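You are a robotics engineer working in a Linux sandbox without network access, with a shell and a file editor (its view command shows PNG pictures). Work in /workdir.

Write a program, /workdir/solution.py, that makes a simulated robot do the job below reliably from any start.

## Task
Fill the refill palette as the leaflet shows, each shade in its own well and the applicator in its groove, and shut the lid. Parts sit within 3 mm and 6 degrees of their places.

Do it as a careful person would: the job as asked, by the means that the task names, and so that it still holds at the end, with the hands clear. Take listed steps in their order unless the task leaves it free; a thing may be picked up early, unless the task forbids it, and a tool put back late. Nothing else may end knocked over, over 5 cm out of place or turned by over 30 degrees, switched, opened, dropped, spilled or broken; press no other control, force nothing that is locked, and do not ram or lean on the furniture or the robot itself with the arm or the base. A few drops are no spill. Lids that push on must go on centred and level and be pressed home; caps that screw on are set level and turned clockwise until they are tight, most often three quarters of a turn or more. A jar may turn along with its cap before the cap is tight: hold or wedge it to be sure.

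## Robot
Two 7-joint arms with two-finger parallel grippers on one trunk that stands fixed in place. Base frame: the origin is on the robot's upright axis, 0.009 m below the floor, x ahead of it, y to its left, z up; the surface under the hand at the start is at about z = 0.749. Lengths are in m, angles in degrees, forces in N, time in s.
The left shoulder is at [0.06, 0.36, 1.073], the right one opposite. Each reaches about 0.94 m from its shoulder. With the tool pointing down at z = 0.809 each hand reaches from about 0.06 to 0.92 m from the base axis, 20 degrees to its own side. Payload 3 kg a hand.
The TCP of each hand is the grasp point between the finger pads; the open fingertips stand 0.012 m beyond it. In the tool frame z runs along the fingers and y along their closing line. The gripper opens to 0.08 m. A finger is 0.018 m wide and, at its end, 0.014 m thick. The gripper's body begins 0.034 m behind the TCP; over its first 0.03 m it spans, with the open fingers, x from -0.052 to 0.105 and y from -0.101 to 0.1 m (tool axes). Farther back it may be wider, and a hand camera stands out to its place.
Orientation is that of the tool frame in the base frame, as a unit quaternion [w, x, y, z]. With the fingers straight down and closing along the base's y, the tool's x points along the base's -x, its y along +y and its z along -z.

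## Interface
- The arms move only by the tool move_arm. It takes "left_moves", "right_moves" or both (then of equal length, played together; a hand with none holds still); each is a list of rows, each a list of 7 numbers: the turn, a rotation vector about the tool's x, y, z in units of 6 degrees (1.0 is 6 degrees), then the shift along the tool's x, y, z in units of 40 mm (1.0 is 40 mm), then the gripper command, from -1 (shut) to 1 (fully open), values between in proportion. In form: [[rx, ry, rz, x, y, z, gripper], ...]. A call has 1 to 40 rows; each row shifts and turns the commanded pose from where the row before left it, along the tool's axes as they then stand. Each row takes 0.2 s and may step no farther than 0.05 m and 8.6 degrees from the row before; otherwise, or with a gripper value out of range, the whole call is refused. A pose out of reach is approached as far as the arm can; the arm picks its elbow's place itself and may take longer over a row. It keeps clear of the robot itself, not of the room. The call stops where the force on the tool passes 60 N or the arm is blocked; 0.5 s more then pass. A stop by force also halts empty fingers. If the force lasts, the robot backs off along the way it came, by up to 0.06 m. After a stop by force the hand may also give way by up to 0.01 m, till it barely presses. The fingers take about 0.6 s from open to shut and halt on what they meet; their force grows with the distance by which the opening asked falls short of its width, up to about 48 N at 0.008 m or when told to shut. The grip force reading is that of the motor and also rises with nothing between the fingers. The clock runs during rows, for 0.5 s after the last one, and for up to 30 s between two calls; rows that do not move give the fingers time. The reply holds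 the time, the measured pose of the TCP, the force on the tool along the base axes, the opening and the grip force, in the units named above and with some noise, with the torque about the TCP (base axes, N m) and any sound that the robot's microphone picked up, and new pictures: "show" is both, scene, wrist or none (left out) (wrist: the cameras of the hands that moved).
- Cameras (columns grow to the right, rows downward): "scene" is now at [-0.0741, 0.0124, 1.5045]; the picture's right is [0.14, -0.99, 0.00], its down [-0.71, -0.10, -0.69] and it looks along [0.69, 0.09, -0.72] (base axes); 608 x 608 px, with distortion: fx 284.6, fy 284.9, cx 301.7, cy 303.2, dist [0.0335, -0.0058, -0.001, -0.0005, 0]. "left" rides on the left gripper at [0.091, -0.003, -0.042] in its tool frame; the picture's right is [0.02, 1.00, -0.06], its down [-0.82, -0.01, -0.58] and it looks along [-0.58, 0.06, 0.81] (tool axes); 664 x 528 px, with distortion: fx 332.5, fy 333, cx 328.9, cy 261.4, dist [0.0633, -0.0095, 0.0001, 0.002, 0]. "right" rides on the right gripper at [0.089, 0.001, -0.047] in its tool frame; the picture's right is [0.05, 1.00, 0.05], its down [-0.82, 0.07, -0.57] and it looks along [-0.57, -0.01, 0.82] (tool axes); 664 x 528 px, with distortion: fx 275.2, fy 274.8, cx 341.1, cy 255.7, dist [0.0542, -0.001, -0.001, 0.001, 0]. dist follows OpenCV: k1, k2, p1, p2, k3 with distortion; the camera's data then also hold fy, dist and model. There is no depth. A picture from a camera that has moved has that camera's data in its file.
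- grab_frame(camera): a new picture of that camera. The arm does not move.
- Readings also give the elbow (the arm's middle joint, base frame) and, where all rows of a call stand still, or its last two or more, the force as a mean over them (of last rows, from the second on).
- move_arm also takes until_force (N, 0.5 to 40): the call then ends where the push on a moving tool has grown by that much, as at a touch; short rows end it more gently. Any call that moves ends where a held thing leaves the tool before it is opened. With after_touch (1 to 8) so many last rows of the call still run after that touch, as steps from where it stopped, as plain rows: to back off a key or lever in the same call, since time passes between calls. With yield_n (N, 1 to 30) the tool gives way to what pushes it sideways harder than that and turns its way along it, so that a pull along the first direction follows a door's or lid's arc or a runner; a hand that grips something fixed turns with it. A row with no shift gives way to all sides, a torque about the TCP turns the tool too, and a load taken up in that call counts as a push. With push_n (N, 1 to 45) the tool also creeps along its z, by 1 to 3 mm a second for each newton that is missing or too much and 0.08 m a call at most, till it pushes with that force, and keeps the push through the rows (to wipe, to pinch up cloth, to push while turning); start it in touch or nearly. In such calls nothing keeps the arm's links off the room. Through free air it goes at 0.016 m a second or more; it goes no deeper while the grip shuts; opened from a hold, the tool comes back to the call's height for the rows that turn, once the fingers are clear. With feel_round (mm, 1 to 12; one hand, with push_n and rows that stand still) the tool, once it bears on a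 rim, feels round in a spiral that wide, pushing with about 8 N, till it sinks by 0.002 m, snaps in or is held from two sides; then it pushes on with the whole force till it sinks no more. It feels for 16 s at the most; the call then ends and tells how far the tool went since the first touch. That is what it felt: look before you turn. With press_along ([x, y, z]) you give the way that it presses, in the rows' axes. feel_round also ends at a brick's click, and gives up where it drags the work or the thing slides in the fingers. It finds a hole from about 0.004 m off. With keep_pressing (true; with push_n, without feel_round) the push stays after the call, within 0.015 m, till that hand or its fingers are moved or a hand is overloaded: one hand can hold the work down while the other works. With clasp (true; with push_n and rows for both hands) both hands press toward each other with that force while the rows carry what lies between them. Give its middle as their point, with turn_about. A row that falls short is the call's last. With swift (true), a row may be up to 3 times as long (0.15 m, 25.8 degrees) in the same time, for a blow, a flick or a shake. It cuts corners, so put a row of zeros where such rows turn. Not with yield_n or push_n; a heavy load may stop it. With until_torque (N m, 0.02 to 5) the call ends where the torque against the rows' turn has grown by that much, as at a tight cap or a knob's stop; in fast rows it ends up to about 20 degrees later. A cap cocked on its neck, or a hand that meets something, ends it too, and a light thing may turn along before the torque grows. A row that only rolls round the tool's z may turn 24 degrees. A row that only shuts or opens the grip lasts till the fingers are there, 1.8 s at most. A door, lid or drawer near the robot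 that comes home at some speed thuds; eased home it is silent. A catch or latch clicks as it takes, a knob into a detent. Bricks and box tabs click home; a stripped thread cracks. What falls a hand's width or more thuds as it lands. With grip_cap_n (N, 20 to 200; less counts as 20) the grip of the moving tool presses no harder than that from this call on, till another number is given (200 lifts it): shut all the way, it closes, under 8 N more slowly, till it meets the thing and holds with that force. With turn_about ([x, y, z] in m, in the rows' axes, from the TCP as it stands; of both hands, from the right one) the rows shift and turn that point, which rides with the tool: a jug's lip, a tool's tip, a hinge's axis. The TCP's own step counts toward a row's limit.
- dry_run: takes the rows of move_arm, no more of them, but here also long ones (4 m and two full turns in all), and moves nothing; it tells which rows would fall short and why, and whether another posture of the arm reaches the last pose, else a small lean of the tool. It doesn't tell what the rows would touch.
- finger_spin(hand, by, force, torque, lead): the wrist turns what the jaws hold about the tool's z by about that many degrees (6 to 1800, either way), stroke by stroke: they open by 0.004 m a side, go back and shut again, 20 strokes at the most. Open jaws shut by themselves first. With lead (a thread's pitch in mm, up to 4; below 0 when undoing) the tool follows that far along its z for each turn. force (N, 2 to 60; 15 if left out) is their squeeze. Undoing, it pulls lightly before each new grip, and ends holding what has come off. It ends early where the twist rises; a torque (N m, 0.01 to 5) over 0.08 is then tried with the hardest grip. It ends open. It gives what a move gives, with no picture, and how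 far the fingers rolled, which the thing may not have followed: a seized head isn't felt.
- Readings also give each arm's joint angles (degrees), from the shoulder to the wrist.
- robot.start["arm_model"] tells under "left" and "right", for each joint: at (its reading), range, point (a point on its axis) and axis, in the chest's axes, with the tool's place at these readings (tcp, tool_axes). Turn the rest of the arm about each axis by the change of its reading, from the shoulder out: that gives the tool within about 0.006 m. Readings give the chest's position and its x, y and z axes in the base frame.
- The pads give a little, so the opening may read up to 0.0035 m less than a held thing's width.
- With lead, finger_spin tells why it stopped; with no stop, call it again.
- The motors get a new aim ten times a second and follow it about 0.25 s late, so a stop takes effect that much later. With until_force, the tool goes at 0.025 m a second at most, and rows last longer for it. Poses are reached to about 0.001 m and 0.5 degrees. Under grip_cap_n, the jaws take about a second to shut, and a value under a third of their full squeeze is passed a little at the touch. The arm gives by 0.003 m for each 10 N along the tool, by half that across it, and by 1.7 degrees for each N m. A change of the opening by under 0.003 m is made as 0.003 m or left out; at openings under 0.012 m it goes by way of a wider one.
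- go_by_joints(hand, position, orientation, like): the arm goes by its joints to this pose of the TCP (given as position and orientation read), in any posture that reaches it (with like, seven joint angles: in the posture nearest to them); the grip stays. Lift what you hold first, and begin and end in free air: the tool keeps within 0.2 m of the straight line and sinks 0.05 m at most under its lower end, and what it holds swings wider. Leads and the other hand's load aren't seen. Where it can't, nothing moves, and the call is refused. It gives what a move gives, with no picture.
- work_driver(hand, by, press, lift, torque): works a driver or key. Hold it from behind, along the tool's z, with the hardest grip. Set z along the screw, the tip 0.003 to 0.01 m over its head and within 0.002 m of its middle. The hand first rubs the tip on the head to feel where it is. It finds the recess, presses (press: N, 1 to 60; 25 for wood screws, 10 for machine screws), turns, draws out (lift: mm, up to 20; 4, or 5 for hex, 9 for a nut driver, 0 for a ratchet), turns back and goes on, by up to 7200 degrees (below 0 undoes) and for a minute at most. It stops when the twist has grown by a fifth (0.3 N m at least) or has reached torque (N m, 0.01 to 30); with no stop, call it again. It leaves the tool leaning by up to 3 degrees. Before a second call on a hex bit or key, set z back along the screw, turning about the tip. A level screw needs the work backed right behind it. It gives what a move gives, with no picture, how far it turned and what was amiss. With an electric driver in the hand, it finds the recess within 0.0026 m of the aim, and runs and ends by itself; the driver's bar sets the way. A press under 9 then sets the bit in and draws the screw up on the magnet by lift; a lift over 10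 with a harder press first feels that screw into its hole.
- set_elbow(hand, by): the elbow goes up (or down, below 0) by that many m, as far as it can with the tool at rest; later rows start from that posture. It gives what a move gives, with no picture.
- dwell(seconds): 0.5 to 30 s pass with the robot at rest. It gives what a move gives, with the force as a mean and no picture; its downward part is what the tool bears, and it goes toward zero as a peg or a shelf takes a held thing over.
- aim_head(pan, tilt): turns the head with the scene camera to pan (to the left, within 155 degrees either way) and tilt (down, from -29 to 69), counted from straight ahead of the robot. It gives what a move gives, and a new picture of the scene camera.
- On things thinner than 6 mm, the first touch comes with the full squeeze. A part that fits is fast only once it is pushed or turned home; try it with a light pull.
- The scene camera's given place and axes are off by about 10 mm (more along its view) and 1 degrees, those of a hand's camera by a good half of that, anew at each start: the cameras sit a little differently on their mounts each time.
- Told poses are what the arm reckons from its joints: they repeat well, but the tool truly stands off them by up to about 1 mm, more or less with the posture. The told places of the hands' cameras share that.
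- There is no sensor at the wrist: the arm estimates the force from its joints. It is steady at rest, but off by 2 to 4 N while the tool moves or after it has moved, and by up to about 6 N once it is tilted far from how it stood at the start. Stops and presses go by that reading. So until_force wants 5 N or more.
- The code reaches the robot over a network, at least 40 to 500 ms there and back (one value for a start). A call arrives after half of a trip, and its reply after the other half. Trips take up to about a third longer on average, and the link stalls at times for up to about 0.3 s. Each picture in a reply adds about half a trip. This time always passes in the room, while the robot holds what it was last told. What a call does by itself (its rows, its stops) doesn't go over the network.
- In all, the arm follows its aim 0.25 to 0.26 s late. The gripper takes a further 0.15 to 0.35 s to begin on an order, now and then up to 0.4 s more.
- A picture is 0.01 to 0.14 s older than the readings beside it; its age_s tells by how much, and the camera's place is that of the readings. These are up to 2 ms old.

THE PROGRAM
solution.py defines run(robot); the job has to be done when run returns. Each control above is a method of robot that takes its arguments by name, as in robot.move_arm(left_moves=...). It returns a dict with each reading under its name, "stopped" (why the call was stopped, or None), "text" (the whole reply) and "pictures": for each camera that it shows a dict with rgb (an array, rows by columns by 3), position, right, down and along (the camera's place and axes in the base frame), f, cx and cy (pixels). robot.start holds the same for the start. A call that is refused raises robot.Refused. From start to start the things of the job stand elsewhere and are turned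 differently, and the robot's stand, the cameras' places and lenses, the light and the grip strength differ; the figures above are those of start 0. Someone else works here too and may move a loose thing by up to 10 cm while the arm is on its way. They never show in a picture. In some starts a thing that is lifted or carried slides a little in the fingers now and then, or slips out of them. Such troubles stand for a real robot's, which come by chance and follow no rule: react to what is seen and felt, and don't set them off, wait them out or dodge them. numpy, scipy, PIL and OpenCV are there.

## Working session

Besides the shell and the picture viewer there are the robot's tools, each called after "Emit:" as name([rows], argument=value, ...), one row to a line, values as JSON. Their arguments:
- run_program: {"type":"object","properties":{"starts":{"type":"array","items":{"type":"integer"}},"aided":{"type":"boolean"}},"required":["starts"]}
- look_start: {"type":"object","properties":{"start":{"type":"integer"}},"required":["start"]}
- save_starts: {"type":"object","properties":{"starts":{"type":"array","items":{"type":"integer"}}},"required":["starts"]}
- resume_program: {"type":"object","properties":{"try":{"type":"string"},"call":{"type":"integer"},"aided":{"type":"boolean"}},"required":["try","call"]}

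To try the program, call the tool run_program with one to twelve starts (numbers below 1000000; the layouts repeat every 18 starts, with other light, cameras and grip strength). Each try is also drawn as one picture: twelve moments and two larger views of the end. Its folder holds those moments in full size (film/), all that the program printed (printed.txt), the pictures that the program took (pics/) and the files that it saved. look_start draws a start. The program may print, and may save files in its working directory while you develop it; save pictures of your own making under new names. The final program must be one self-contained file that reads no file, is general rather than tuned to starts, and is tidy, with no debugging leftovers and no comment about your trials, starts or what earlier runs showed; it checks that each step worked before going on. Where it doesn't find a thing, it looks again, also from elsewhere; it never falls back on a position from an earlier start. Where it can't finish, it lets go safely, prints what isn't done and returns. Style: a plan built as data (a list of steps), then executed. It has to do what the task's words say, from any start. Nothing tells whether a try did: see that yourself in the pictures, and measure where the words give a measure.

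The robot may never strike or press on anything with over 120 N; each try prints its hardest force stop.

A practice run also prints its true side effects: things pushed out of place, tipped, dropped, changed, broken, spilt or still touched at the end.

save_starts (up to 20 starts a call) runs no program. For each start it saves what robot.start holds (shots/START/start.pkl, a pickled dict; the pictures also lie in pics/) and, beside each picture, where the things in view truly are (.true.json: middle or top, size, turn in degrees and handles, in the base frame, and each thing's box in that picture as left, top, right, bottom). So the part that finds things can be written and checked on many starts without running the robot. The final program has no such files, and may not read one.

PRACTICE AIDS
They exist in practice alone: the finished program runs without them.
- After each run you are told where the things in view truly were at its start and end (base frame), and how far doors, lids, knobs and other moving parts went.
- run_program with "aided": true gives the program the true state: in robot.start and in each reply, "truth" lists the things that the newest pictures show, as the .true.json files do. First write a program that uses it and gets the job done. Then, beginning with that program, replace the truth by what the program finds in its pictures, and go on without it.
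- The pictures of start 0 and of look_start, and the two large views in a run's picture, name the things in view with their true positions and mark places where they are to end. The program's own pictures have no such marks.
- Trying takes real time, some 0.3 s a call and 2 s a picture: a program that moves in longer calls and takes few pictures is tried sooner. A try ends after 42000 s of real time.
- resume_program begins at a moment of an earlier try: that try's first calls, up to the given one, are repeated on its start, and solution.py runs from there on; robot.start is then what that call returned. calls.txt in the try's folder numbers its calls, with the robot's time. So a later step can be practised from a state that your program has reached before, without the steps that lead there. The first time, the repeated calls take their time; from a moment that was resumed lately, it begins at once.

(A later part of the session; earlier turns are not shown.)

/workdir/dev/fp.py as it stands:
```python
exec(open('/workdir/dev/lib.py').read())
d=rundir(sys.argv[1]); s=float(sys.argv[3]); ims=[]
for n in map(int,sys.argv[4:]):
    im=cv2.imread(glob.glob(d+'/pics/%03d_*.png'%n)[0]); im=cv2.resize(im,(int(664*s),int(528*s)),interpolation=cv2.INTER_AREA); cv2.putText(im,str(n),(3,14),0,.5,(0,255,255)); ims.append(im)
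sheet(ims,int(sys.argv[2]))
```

Emit:
run_program(starts=[224,225,226,227,228,229,230,231,232,233])

```text
start 224: the program ran to its end; ended at 1020 s after 569 calls; force stops 0; side effects: none; picture: runs/062_start224/film.png
truly, at the start (base frame, m): refill palette middle [0.657, -0.069, 0.756], turned 71.0 degrees; eyeshadow refill middle [0.768, 0.193, 0.761], turned 144.0 degrees; eyeshadow refill middle [0.649, 0.251, 0.756], turned 133.0 degrees; eyeshadow refill middle [0.639, -0.212, 0.761], turned -16.0 degrees; eyeshadow refill middle [0.705, 0.107, 0.761], turned -5.0 degrees; eyeshadow refill middle [0.552, -0.245, 0.761], turned -29.0 degrees; eyeshadow refill middle [0.763, -0.258, 0.761], turned 160.0 degrees; eyeshadow refill middle [0.778, -0.317, 0.756], turned 0.0 degrees; eyeshadow refill middle [0.684, 0.155, 0.761], turned -48.0 degrees; bronzer refill middle [0.612, 0.163, 0.761], turned -114.0 degrees; blush refill middle [0.818, 0.149, 0.761], turned -149.0 degrees; highlighter refill middle [0.717, -0.238, 0.761], turned -137.0 degrees; applicator middle [0.676, -0.344, 0.761], turned 65.0 degrees; shade board middle [0.639, -0.267, 0.752], turned -106.0 degrees; shade board middle [0.724, 0.147, 0.752], turned -87.0 degrees; refill palette lid middle [0.529, -0.025, 0.802], turned to 140.0 degrees (shut 0.0, open 140.0)
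truly, at the end (base frame, m): refill palette middle [0.661, -0.067, 0.756], turned 72.0 degrees; eyeshadow refill middle [0.596, -0.124, 0.762], turned 142.0 degrees; eyeshadow refill middle [0.61, -0.083, 0.762], turned 125.0 degrees; eyeshadow refill middle [0.623, -0.042, 0.762], turned 10.0 degrees; eyeshadow refill middle [0.637, -0.001, 0.762], turned -11.0 degrees; eyeshadow refill middle [0.637, -0.137, 0.762], turned -30.0 degrees; eyeshadow refill middle [0.651, -0.096, 0.762], turned 156.0 degrees; eyeshadow refill middle [0.665, -0.056, 0.762], turned 28.0 degrees; eyeshadow refill middle [0.678, -0.014, 0.762], turned -52.0 degrees; bronzer refill middle [0.68, -0.145, 0.762], turned -108.0 degrees; blush refill middle [0.699, -0.09, 0.762], turned -108.0 degrees; highlighter refill middle [0.717, -0.035, 0.762], turned -108.0 degrees; applicator middle [0.688, 0.016, 0.761], turned 72.0 degrees
truly, parts that move: refill palette lid turns from 0 (shut) to 140 (open) degrees: 140 at the start, -0 to 140 on the way, -0 at the end
seat eyeshadow 8: eyeshadow 8 is no longer where it was
seat oblong refill 3: oblong refill 3 does not lie flat in its seat
The palette is filled and its lid is shut.

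start 225: the program ran to its end; ended at 885 s after 512 calls; force stops 0; side effects: none; picture: runs/062_start225/film.png
truly, at the start (base frame, m): refill palette middle [0.585, 0.05, 0.751], turned -72.0 degrees; eyeshadow refill middle [0.634, -0.123, 0.757], turned -168.0 degrees; eyeshadow refill middle [0.722, -0.128, 0.757], turned 44.0 degrees; eyeshadow refill middle [0.786, -0.193, 0.757], turned 154.0 degrees; eyeshadow refill middle [0.566, -0.164, 0.757], turned -66.0 degrees; eyeshadow refill middle [0.619, 0.208, 0.757], turned 117.0 degrees; eyeshadow refill middle [0.507, 0.285, 0.757], turned 100.0 degrees; eyeshadow refill middle [0.515, 0.203, 0.757], turned -66.0 degrees; eyeshadow refill middle [0.726, 0.262, 0.757], turned 79.0 degrees; bronzer refill middle [0.575, 0.276, 0.757], turned -97.0 degrees; blush refill middle [0.726, 0.296, 0.757], turned -161.0 degrees; highlighter refill middle [0.767, -0.05, 0.751], turned 74.0 degrees; applicator middle [0.749, -0.182, 0.756], turned -154.0 degrees; shade board middle [0.614, 0.251, 0.748], turned -97.0 degrees; refill palette lid middle [0.703, 0.088, 0.793], turned to 140.0 degrees (shut 0.0, open 140.0); shade board middle [0.686, -0.154, 0.748], turned -84.0 degrees
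truly, at the end (base frame, m): refill palette middle [0.582, 0.044, 0.751], turned -71.0 degrees; eyeshadow refill middle [0.598, 0.122, 0.756], turned -165.0 degrees; eyeshadow refill middle [0.611, 0.084, 0.756], turned 75.0 degrees; eyeshadow refill middle [0.624, 0.046, 0.756], turned 170.0 degrees; eyeshadow refill middle [0.636, 0.009, 0.756], turned -60.0 degrees; eyeshadow refill middle [0.56, 0.109, 0.756], turned 120.0 degrees; eyeshadow refill middle [0.573, 0.071, 0.756], turned 97.0 degrees; eyeshadow refill middle [0.586, 0.034, 0.756], turned -64.0 degrees; eyeshadow refill middle [0.599, -0.004, 0.756], turned 75.0 degrees; bronzer refill middle [0.524, 0.09, 0.756], turned -71.0 degrees; blush refill middle [0.541, 0.04, 0.756], turned 109.0 degrees; highlighter refill middle [0.559, -0.011, 0.756], turned 109.0 degrees; applicator middle [0.608, -0.031, 0.756], turned 109.0 degrees
truly, parts that move: refill palette lid turns from 0 (shut) to 140 (open) degrees: 140 at the start, -0 to 140 on the way, -0 at the end
The palette is filled and its lid is shut.

start 226: the program ran to its end; ended at 1097 s after 537 calls; force stops 0; side effects: none; picture: runs/062_start226/film.png
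truly, at the start (base frame, m): refill palette middle [0.644, -0.031, 0.754], turned -70.0 degrees; eyeshadow refill middle [0.572, -0.232, 0.758], turned 5.0 degrees; eyeshadow refill middle [0.564, 0.179, 0.76], turned -89.0 degrees; eyeshadow refill middle [0.687, 0.146, 0.76], turned -168.0 degrees; eyeshadow refill middle [0.651, 0.256, 0.76], turned 160.0 degrees; eyeshadow refill middle [0.642, -0.278, 0.76], turned 123.0 degrees; eyeshadow refill middle [0.638, -0.21, 0.76], turned 42.0 degrees; eyeshadow refill middle [0.774, -0.26, 0.76], turned -162.0 degrees; eyeshadow refill middle [0.74, 0.148, 0.76], turned 161.0 degrees; highlighter refill middle [0.789, -0.138, 0.754], turned 176.0 degrees; blush refill middle [0.559, 0.104, 0.754], turned -137.0 degrees; bronzer refill middle [0.604, 0.275, 0.76], turned -168.0 degrees; applicator middle [0.759, -0.3, 0.759], turned -159.0 degrees; shade board middle [0.669, 0.21, 0.751], turned -106.0 degrees; refill palette lid middle [0.763, 0.012, 0.797], turned to 140.0 degrees (shut 0.0, open 140.0); shade board middle [0.706, -0.247, 0.751], turned -83.0 degrees
truly, at the end (base frame, m): refill palette middle [0.645, -0.037, 0.754], turned -71.0 degrees; eyeshadow refill middle [0.66, 0.042, 0.76], turned 114.0 degrees; eyeshadow refill middle [0.673, 0.004, 0.76], turned -83.0 degrees; eyeshadow refill middle [0.687, -0.035, 0.76], turned -179.0 degrees; eyeshadow refill middle [0.7, -0.073, 0.76], turned 165.0 degrees; eyeshadow refill middle [0.622, 0.028, 0.76], turned 112.0 degrees; eyeshadow refill middle [0.635, -0.01, 0.76], turned 47.0 degrees; eyeshadow refill middle [0.648, -0.048, 0.76], turned -142.0 degrees; eyeshadow refill middle [0.662, -0.087, 0.76], turned -164.0 degrees; highlighter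 refill middle [0.586, 0.008, 0.76], turned 109.0 degrees; blush refill middle [0.603, -0.043, 0.76], turned -71.0 degrees; bronzer refill middle [0.622, -0.094, 0.76], turned 109.0 degrees; applicator middle [0.671, -0.114, 0.759], turned 110.0 degrees
truly, parts that move: refill palette lid turns from 0 (shut) to 140 (open) degrees: 140 at the start, -0 to 140 on the way, -0 at the end
seat eyeshadow 4: eyeshadow 4 is no longer where it was
The palette is filled and its lid is shut.

start 227: the program ran to its end; ended at 993 s after 589 calls; force stops 0; side effects: none; picture: runs/062_start227/film.png
truly, at the start (base frame, m): refill palette middle [0.593, 0.057, 0.744], turned -93.0 degrees; eyeshadow refill middle [0.649, 0.254, 0.75], turned 24.0 degrees; eyeshadow refill middle [0.509, 0.324, 0.75], turned -127.0 degrees; eyeshadow refill middle [0.702, 0.318, 0.75], turned 48.0 degrees; eyeshadow refill middle [0.511, -0.189, 0.75], turned -86.0 degrees; eyeshadow refill middle [0.756, -0.072, 0.744], turned 24.0 degrees; eyeshadow refill middle [0.613, -0.173, 0.75], turned -49.0 degrees; eyeshadow refill middle [0.669, 0.208, 0.75], turned -102.0 degrees; eyeshadow refill middle [0.524, -0.132, 0.75], turned -121.0 degrees; bronzer refill middle [0.578, 0.211, 0.75], turned 36.0 degrees; blush refill middle [0.682, -0.13, 0.75], turned 131.0 degrees; highlighter refill middle [0.65, 0.303, 0.75], turned -22.0 degrees; applicator middle [0.691, -0.227, 0.749], turned 143.0 degrees; shade board middle [0.614, 0.265, 0.74], turned -85.0 degrees; shade board middle [0.635, -0.172, 0.74], turned -91.0 degrees; refill palette lid middle [0.733, 0.05, 0.791], turned to 140.0 degrees (shut 0.0, open 140.0)
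truly, at the end (base frame, m): refill palette middle [0.591, 0.064, 0.744], turned -94.0 degrees; eyeshadow refill middle [0.641, 0.137, 0.75], turned 47.0 degrees; eyeshadow refill middle [0.638, 0.093, 0.75], turned -129.0 degrees; eyeshadow refill middle [0.635, 0.048, 0.75], turned 44.0 degrees; eyeshadow refill middle [0.632, 0.003, 0.75], turned -90.0 degrees; eyeshadow refill middle [0.596, 0.14, 0.75], turned -25.0 degrees; eyeshadow refill middle [0.593, 0.095, 0.75], turned -37.0 degrees; eyeshadow refill middle [0.591, 0.05, 0.75], turned -105.0 degrees; eyeshadow refill middle [0.588, 0.006, 0.75], turned -124.0 degrees; bronzer refill middle [0.551, 0.136, 0.75], turned 86.0 degrees; blush refill middle [0.547, 0.076, 0.75], turned 86.0 degrees; highlighter refill middle [0.544, 0.016, 0.75], turned 86.0 degrees; applicator middle [0.584, -0.025, 0.749], turned 86.0 degrees
truly, parts that move: refill palette lid turns from 0 (shut) to 140 (open) degrees: 140 at the start, -0 to 140 on the way, -0 at the end
swing lid 10: the lid did not follow the hand
The palette is filled and its lid is shut.

start 228: the program ran to its end; ended at 1322 s after 750 calls; force stops 0; side effects: none; picture: runs/062_start228/film.png
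truly, at the start (base frame, m): refill palette middle [0.652, -0.038, 0.739], turned -92.0 degrees; eyeshadow refill middle [0.706, -0.176, 0.744], turned 103.0 degrees; eyeshadow refill middle [0.551, 0.227, 0.739], turned 143.0 degrees; eyeshadow refill middle [0.669, 0.262, 0.744], turned -126.0 degrees; eyeshadow refill middle [0.878, -0.113, 0.739], turned -13.0 degrees; eyeshadow refill middle [0.869, -0.195, 0.744], turned -146.0 degrees; eyeshadow refill middle [0.817, 0.182, 0.744], turned -8.0 degrees; eyeshadow refill middle [0.643, 0.117, 0.739], turned -47.0 degrees; eyeshadow refill middle [0.83, -0.251, 0.744], turned -44.0 degrees; bronzer refill middle [0.803, 0.252, 0.744], turned -58.0 degrees; blush refill middle [0.769, -0.166, 0.744], turned -136.0 degrees; highlighter refill middle [0.71, 0.196, 0.744], turned -6.0 degrees; applicator middle [0.766, -0.249, 0.744], turned -159.0 degrees; shade board middle [0.711, 0.207, 0.735], turned -91.0 degrees; refill palette lid middle [0.784, -0.043, 0.783], turned to 140.0 degrees (shut 0.0, open 140.0); shade board middle [0.775, -0.227, 0.735], turned -80.0 degrees
truly, at the end (base frame, m): refill palette middle [0.648, -0.039, 0.739], turned -91.0 degrees; eyeshadow refill middle [0.691, 0.034, 0.745], turned 104.0 degrees; eyeshadow refill middle [0.69, -0.009, 0.745], turned 140.0 degrees; eyeshadow refill middle [0.689, -0.051, 0.745], turned -127.0 degrees; eyeshadow refill middle [0.689, -0.094, 0.745], turned -98.0 degrees; eyeshadow refill middle [0.649, 0.034, 0.745], turned -146.0 degrees; eyeshadow refill middle [0.648, -0.008, 0.745], turned -9.0 degrees; eyeshadow refill middle [0.647, -0.051, 0.745], turned -48.0 degrees; eyeshadow refill middle [0.647, -0.093, 0.745], turned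 -45.0 degrees; bronzer refill middle [0.606, 0.028, 0.745], turned -91.0 degrees; blush refill middle [0.606, -0.029, 0.745], turned 89.0 degrees; highlighter refill middle [0.604, -0.085, 0.745], turned 89.0 degrees; applicator middle [0.647, -0.123, 0.744], turned 89.0 degrees
truly, parts that move: refill palette lid turns from 0 (shut) to 140 (open) degrees: 140 at the start, -0 to 140 on the way, -0 at the end
set aside eyeshadow 4: it is no longer where it was
seat oblong refill 1: oblong refill 1 does not lie flat in its seat
The palette is filled and its lid is shut.

start 229: the program ran to its end; ended at 1054 s after 536 calls; force stops 0; side effects: none; picture: runs/062_start229/film.png
truly, at the start (base frame, m): refill palette middle [0.669, 0.025, 0.742], turned -87.0 degrees; eyeshadow refill middle [0.573, -0.125, 0.742], turned 96.0 degrees; eyeshadow refill middle [0.612, 0.32, 0.742], turned 176.0 degrees; eyeshadow refill middle [0.814, 0.15, 0.742], turned -103.0 degrees; eyeshadow refill middle [0.79, 0.259, 0.747], turned -63.0 degrees; eyeshadow refill middle [0.749, 0.296, 0.747], turned -177.0 degrees; eyeshadow refill middle [0.836, -0.165, 0.747], turned -43.0 degrees; eyeshadow refill middle [0.708, -0.114, 0.747], turned 82.0 degrees; eyeshadow refill middle [0.803, -0.1, 0.747], turned -105.0 degrees; highlighter refill middle [0.645, -0.125, 0.747], turned 47.0 degrees; blush refill middle [0.621, 0.185, 0.747], turned 44.0 degrees; bronzer refill middle [0.69, 0.254, 0.747], turned -48.0 degrees; applicator middle [0.616, -0.216, 0.747], turned 136.0 degrees; shade board middle [0.726, -0.16, 0.739], turned -89.0 degrees; shade board middle [0.712, 0.247, 0.739], turned -84.0 degrees; refill palette lid middle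 [0.796, 0.031, 0.785], turned to 140.0 degrees (shut 0.0, open 140.0)
truly, at the end (base frame, m): refill palette middle [0.668, 0.024, 0.742], turned -87.0 degrees; eyeshadow refill middle [0.704, 0.097, 0.747], turned 99.0 degrees; eyeshadow refill middle [0.707, 0.056, 0.747], turned 179.0 degrees; eyeshadow refill middle [0.709, 0.015, 0.747], turned 22.0 degrees; eyeshadow refill middle [0.711, -0.026, 0.747], turned -60.0 degrees; eyeshadow refill middle [0.664, 0.094, 0.747], turned -175.0 degrees; eyeshadow refill middle [0.666, 0.053, 0.747], turned -42.0 degrees; eyeshadow refill middle [0.669, 0.013, 0.747], turned 71.0 degrees; eyeshadow refill middle [0.671, -0.028, 0.747], turned -116.0 degrees; highlighter refill middle [0.623, 0.085, 0.747], turned 93.0 degrees; blush refill middle [0.626, 0.031, 0.747], turned 93.0 degrees; bronzer refill middle [0.629, -0.024, 0.747], turned -87.0 degrees; applicator middle [0.673, -0.057, 0.747], turned 93.0 degrees
truly, parts that move: refill palette lid turns from 0 (shut) to 140 (open) degrees: 140 at the start, -0 to 140 on the way, -0 at the end
The palette is filled and its lid is shut.

start 230: the program ran to its end; ended at 894 s after 559 calls; force stops 0; side effects: none; picture: runs/062_start230/film.png
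truly, at the start (base frame, m): refill palette middle [0.68, -0.085, 0.75], turned -67.0 degrees; eyeshadow refill middle [0.728, 0.219, 0.756], turned 105.0 degrees; eyeshadow refill middle [0.846, -0.191, 0.756], turned -114.0 degrees; eyeshadow refill middle [0.732, -0.281, 0.756], turned 81.0 degrees; eyeshadow refill middle [0.616, -0.214, 0.75], turned 146.0 degrees; eyeshadow refill middle [0.554, 0.119, 0.756], turned -7.0 degrees; eyeshadow refill middle [0.796, 0.116, 0.75], turned 7.0 degrees; eyeshadow refill middle [0.658, -0.285, 0.756], turned 50.0 degrees; eyeshadow refill middle [0.634, 0.062, 0.756], turned 119.0 degrees; bronzer refill middle [0.766, 0.25, 0.756], turned -96.0 degrees; blush refill middle [0.72, 0.11, 0.756], turned -156.0 degrees; highlighter refill middle [0.766, -0.231, 0.756], turned -154.0 degrees; applicator middle [0.825, -0.272, 0.755], turned 109.0 degrees; shade board middle [0.675, 0.146, 0.747], turned -59.0 degrees; shade board middle [0.75, -0.274, 0.747], turned -64.0 degrees; refill palette lid middle [0.804, -0.031, 0.796], turned to 140.0 degrees (shut 0.0, open 140.0)
truly, at the end (base frame, m): refill palette middle [0.653, -0.091, 0.75], turned -68.0 degrees; eyeshadow refill middle [0.665, -0.006, 0.756], turned 126.0 degrees; eyeshadow refill middle [0.681, -0.046, 0.756], turned -92.0 degrees; eyeshadow refill middle [0.698, -0.086, 0.756], turned 89.0 degrees; eyeshadow refill middle [0.714, -0.126, 0.756], turned 137.0 degrees; eyeshadow refill middle [0.625, -0.022, 0.756], turned 0.0 degrees; eyeshadow refill middle [0.642, -0.062, 0.756], turned 2.0 degrees; eyeshadow refill middle [0.659, -0.103, 0.756], turned 42.0 degrees; eyeshadow refill middle [0.675, -0.143, 0.756], turned 126.0 degrees;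 bronzer refill middle [0.587, -0.046, 0.756], turned -68.0 degrees; blush refill middle [0.609, -0.099, 0.756], turned 112.0 degrees; highlighter refill middle [0.632, -0.153, 0.756], turned 112.0 degrees; applicator middle [0.686, -0.172, 0.755], turned 112.0 degrees
truly, parts that move: refill palette lid turns from 0 (shut) to 140 (open) degrees: 140 at the start, -0 to 140 on the way, -0 at the end
seat eyeshadow 1: eyeshadow 1 is no longer where it was
The palette is filled and its lid is shut.

start 231: the program ran to its end; ended at 1087 s after 528 calls; force stops 0; side effects: none; picture: runs/062_start231/film.png
truly, at the start (base frame, m): refill palette middle [0.634, 0.142, 0.742], turned 82.0 degrees; eyeshadow refill middle [0.656, -0.122, 0.748], turned -11.0 degrees; eyeshadow refill middle [0.713, 0.518, 0.742], turned -143.0 degrees; eyeshadow refill middle [0.724, -0.125, 0.748], turned -5.0 degrees; eyeshadow refill middle [0.778, 0.309, 0.748], turned -21.0 degrees; eyeshadow refill middle [0.797, 0.241, 0.742], turned 144.0 degrees; eyeshadow refill middle [0.664, 0.011, 0.742], turned -27.0 degrees; eyeshadow refill middle [0.597, 0.015, 0.742], turned -47.0 degrees; eyeshadow refill middle [0.859, 0.227, 0.742], turned 160.0 degrees; highlighter refill middle [0.737, -0.038, 0.748], turned 166.0 degrees; blush refill middle [0.656, 0.29, 0.748], turned 95.0 degrees; bronzer refill middle [0.908, 0.383, 0.742], turned 170.0 degrees; applicator middle [0.767, -0.151, 0.747], turned 25.0 degrees; refill palette lid middle [0.508, 0.16, 0.785], turned to 140.0 degrees (shut 0.0, open 140.0); shade board middle [0.74, 0.354, 0.739], turned -88.0 degrees; shade board middle [0.662, -0.086, 0.739], turned -101.0 degrees
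truly, at the end (base frame, m): refill palette middle [0.642, 0.139, 0.742], turned 83.0 degrees; eyeshadow refill middle [0.593, 0.075, 0.748], turned -2.0 degrees; eyeshadow refill middle [0.598, 0.115, 0.748], turned -158.0 degrees; eyeshadow refill middle [0.603, 0.155, 0.748], turned 108.0 degrees; eyeshadow refill middle [0.608, 0.195, 0.748], turned -12.0 degrees; eyeshadow refill middle [0.634, 0.069, 0.748], turned 137.0 degrees; eyeshadow refill middle [0.639, 0.11, 0.748], turned -19.0 degrees; eyeshadow refill middle [0.643, 0.15, 0.748], turned -41.0 degrees; eyeshadow refill middle [0.648, 0.191, 0.748], turned 143.0 degrees; highlighter refill middle [0.674, 0.072, 0.748], turned 83.0 degrees; blush refill middle [0.68, 0.125, 0.748], turned 83.0 degrees; bronzer refill middle [0.687, 0.179, 0.748], turned 83.0 degrees; applicator middle [0.652, 0.219, 0.747], turned 83.0 degrees
truly, parts that move: refill palette lid turns from 0 (shut) to 140 (open) degrees: 140 at the start, -0 to 140 on the way, -0 at the end
The palette is filled and its lid is shut.

start 232: the program ran to its end; ended at 1199 s after 626 calls; force stops 0; side effects: none; picture: runs/062_start232/film.png
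truly, at the start (base frame, m): refill palette middle [0.605, -0.218, 0.746], turned -111.0 degrees; eyeshadow refill middle [0.674, -0.051, 0.752], turned -109.0 degrees; eyeshadow refill middle [0.71, -0.425, 0.752], turned -36.0 degrees; eyeshadow refill middle [0.575, -0.451, 0.752], turned 140.0 degrees; eyeshadow refill middle [0.498, -0.439, 0.752], turned 26.0 degrees; eyeshadow refill middle [0.73, -0.034, 0.752], turned -162.0 degrees; eyeshadow refill middle [0.637, 0.065, 0.752], turned -148.0 degrees; eyeshadow refill middle [0.611, -0.381, 0.752], turned 57.0 degrees; eyeshadow refill middle [0.792, 0.043, 0.752], turned 160.0 degrees; bronzer refill middle [0.732, 0.081, 0.752], turned 173.0 degrees; blush refill middle [0.839, -0.016, 0.752], turned 45.0 degrees; highlighter refill middle [0.676, -0.403, 0.752], turned 68.0 degrees; applicator middle [0.754, -0.475, 0.749], turned -118.0 degrees; shade board middle [0.73, 0.014, 0.743], turned -91.0 degrees; shade board middle [0.617, -0.418, 0.743], turned -94.0 degrees; refill palette lid middle [0.724, -0.264, 0.789], turned to 140.0 degrees (shut 0.0, open 140.0)
truly, at the end (base frame, m): refill palette middle [0.6, -0.218, 0.746], turned -110.0 degrees; eyeshadow refill middle [0.661, -0.166, 0.752], turned -144.0 degrees; eyeshadow refill middle [0.648, -0.205, 0.752], turned -28.0 degrees; eyeshadow refill middle [0.634, -0.243, 0.752], turned 152.0 degrees; eyeshadow refill middle [0.62, -0.281, 0.752], turned 36.0 degrees; eyeshadow refill middle [0.624, -0.153, 0.752], turned -167.0 degrees; eyeshadow refill middle [0.61, -0.191, 0.752], turned -154.0 degrees; eyeshadow refill middle [0.596, -0.229, 0.752], turned 67.0 degrees; eyeshadow refill middle [0.583, -0.267, 0.752], turned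 158.0 degrees; bronzer refill middle [0.582, -0.145, 0.752], turned -110.0 degrees; blush refill middle [0.564, -0.196, 0.752], turned 70.0 degrees; highlighter refill middle [0.545, -0.247, 0.752], turned 70.0 degrees; applicator middle [0.572, -0.295, 0.751], turned -110.0 degrees; shade board middle [0.617, -0.418, 0.743], turned -94.0 degrees
truly, parts that move: refill palette lid turns from 0 (shut) to 140 (open) degrees: 140 at the start, -0 to 140 on the way, -0 at the end
set aside oblong refill 2: it is no longer where it was
set aside oblong refill 2: it is no longer where it was
set aside oblong refill 2: it is no longer where it was
seat oblong refill 2: there is no room to take it
seat applicator: applicator is no longer where it was
The palette is filled and its lid is shut.

start 233: the program ran to its end; ended at 884 s after 522 calls; force stops 0; side effects: none; picture: runs/062_start233/film.png
truly, at the start (base frame, m): refill palette middle [0.658, 0.126, 0.747], turned -93.0 degrees; eyeshadow refill middle [0.746, -0.142, 0.753], turned -64.0 degrees; eyeshadow refill middle [0.53, 0.435, 0.747], turned 71.0 degrees; eyeshadow refill middle [0.719, 0.403, 0.753], turned 138.0 degrees; eyeshadow refill middle [0.645, -0.167, 0.753], turned -145.0 degrees; eyeshadow refill middle [0.55, 0.314, 0.753], turned 127.0 degrees; eyeshadow refill middle [0.574, -0.024, 0.747], turned 104.0 degrees; eyeshadow refill middle [0.762, 0.337, 0.753], turned -84.0 degrees; eyeshadow refill middle [0.825, -0.089, 0.753], turned 69.0 degrees; highlighter refill middle [0.779, 0.288, 0.753], turned 112.0 degrees; blush refill middle [0.651, 0.275, 0.753], turned 44.0 degrees; bronzer refill middle [0.704, -0.055, 0.753], turned 170.0 degrees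; applicator middle [0.807, -0.153, 0.752], turned -157.0 degrees; shade board middle [0.659, 0.334, 0.744], turned -85.0 degrees
truly, at the end (base frame, m): refill palette middle [0.668, 0.122, 0.747], turned -91.0 degrees; eyeshadow refill middle [0.712, 0.195, 0.754], turned -64.0 degrees; eyeshadow refill middle [0.711, 0.152, 0.754], turned 71.0 degrees; eyeshadow refill middle [0.711, 0.109, 0.754], turned 139.0 degrees; eyeshadow refill middle [0.71, 0.066, 0.754], turned -142.0 degrees; eyeshadow refill middle [0.669, 0.196, 0.754], turned 117.0 degrees; eyeshadow refill middle [0.669, 0.153, 0.754], turned 101.0 degrees; eyeshadow refill middle [0.668, 0.11, 0.754], turned -84.0 degrees; eyeshadow refill middle [0.668, 0.067, 0.754], turned 69.0 degrees; highlighter refill middle [0.626, 0.189, 0.754], turned 89.0 degrees; blush refill middle [0.625, 0.132, 0.754], turned 89.0 degrees; bronzer refill middle [0.625, 0.075, 0.754], turned -90.0 degrees; applicator middle [0.667, 0.036, 0.753], turned 89.0 degrees
truly, parts that move: refill palette lid turns from 0 (shut) to 140 (open) degrees: 140 at the start, -0 to 140 on the way, -0 at the end
seat eyeshadow 5: stopped in row 6 (left hand): the held thing left the tool
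The palette is filled and its lid is shut.
```

```bash
cd /workdir && cmp solution.py data/solution_061.py && cmp solution.py runs/062_start233/solution.py && echo "tested file"; grep -n "^import\|^from" solution.py; grep -nE "open\(|truth|pickle|imwrite|imread|time\.sleep|TODO|debug" solution.py; grep -c "print(" solution.py; for p in "left the tool" "does not lie flat" "no longer where" "did not follow"; do echo "$p: $(grep -l "$p" runs/06[12]_*/printed.txt | sed 's/.*start//; s/\/.*//' | tr '\n' ' ')"; done; python -c "
import cv2
im=cv2.imread('runs/061_start220/film.png'); print(im.shape); h=im.shape[0]; im=im[int(h*0.5):]; s=1300/im.shape[1]; cv2.imwrite('dev/a.png',cv2.resize(im,None,fx=s,fy=s,interpolation=cv2.INTER_AREA))"
```

```text
tested file
11:from collections import Counter
12:from dataclasses import dataclass, field, replace
13:from itertools import product
15:import cv2
16:import numpy as np
17:from scipy.optimize import least_squares, linear_sum_assignment
18:from scipy.spatial.transform import Rotation
3
left the tool: 220 233 
does not lie flat: 216 218 219 220 224 228 
no longer where: 219 220 224 226 228 230 232 
did not follow: 227 
(1000, 1280, 3)
```

View /workdir/dev/a.png

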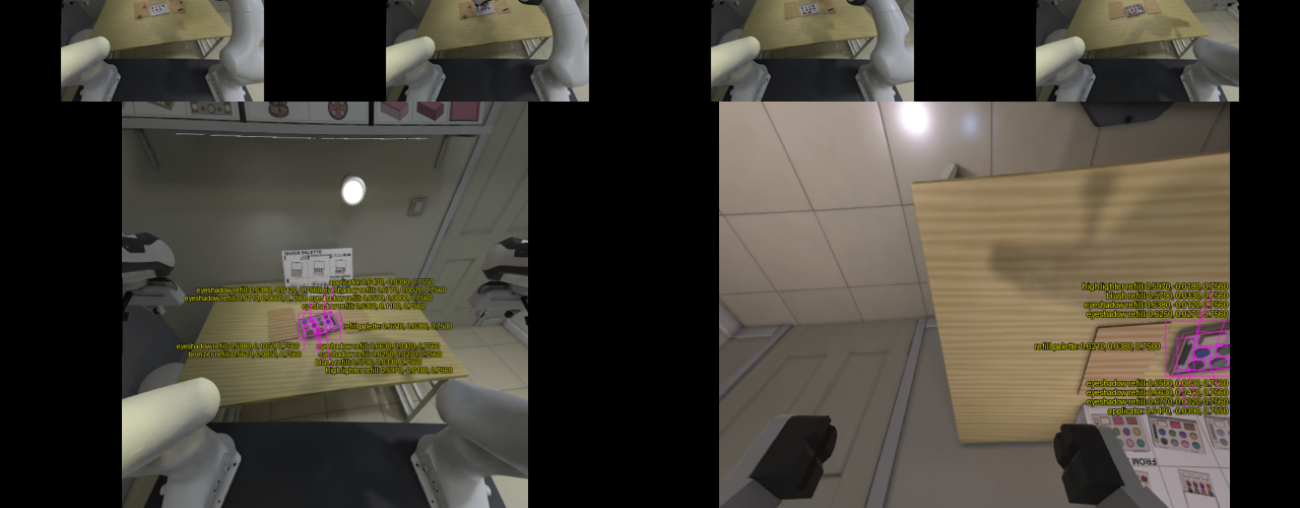

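```bash
cd /workdir && N=$(ls runs/061_start220/pics | grep png | cut -c1-3 | sed 's/^0*//' | grep . ); python dev/fp.py 061_start220 2 0.9 $(echo "$N" | sed -n '18p;19p') $(echo "$N" | tail -7 | head -1) $(echo "$N" | tail -1)
```

```text
(no output)
```

View /workdir/dev/a.png

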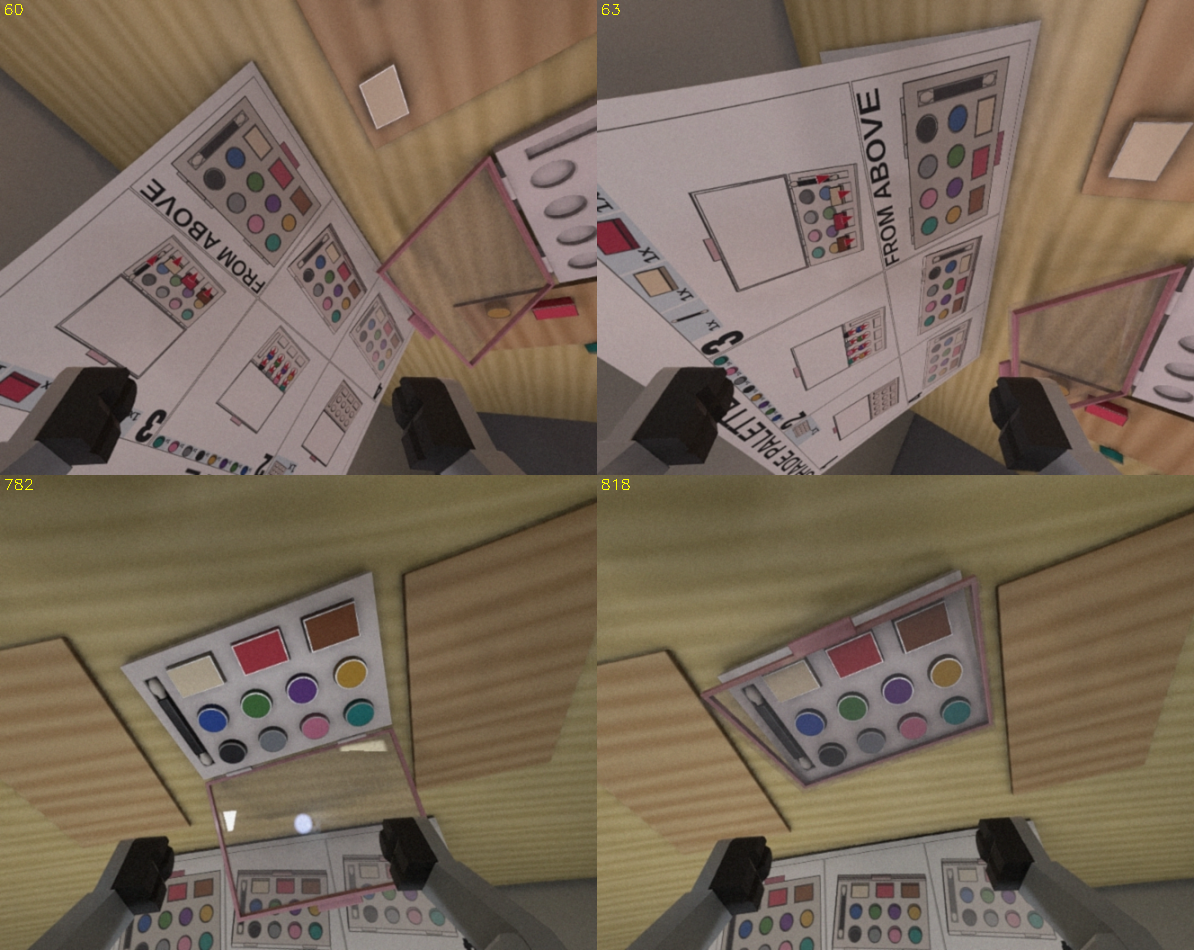

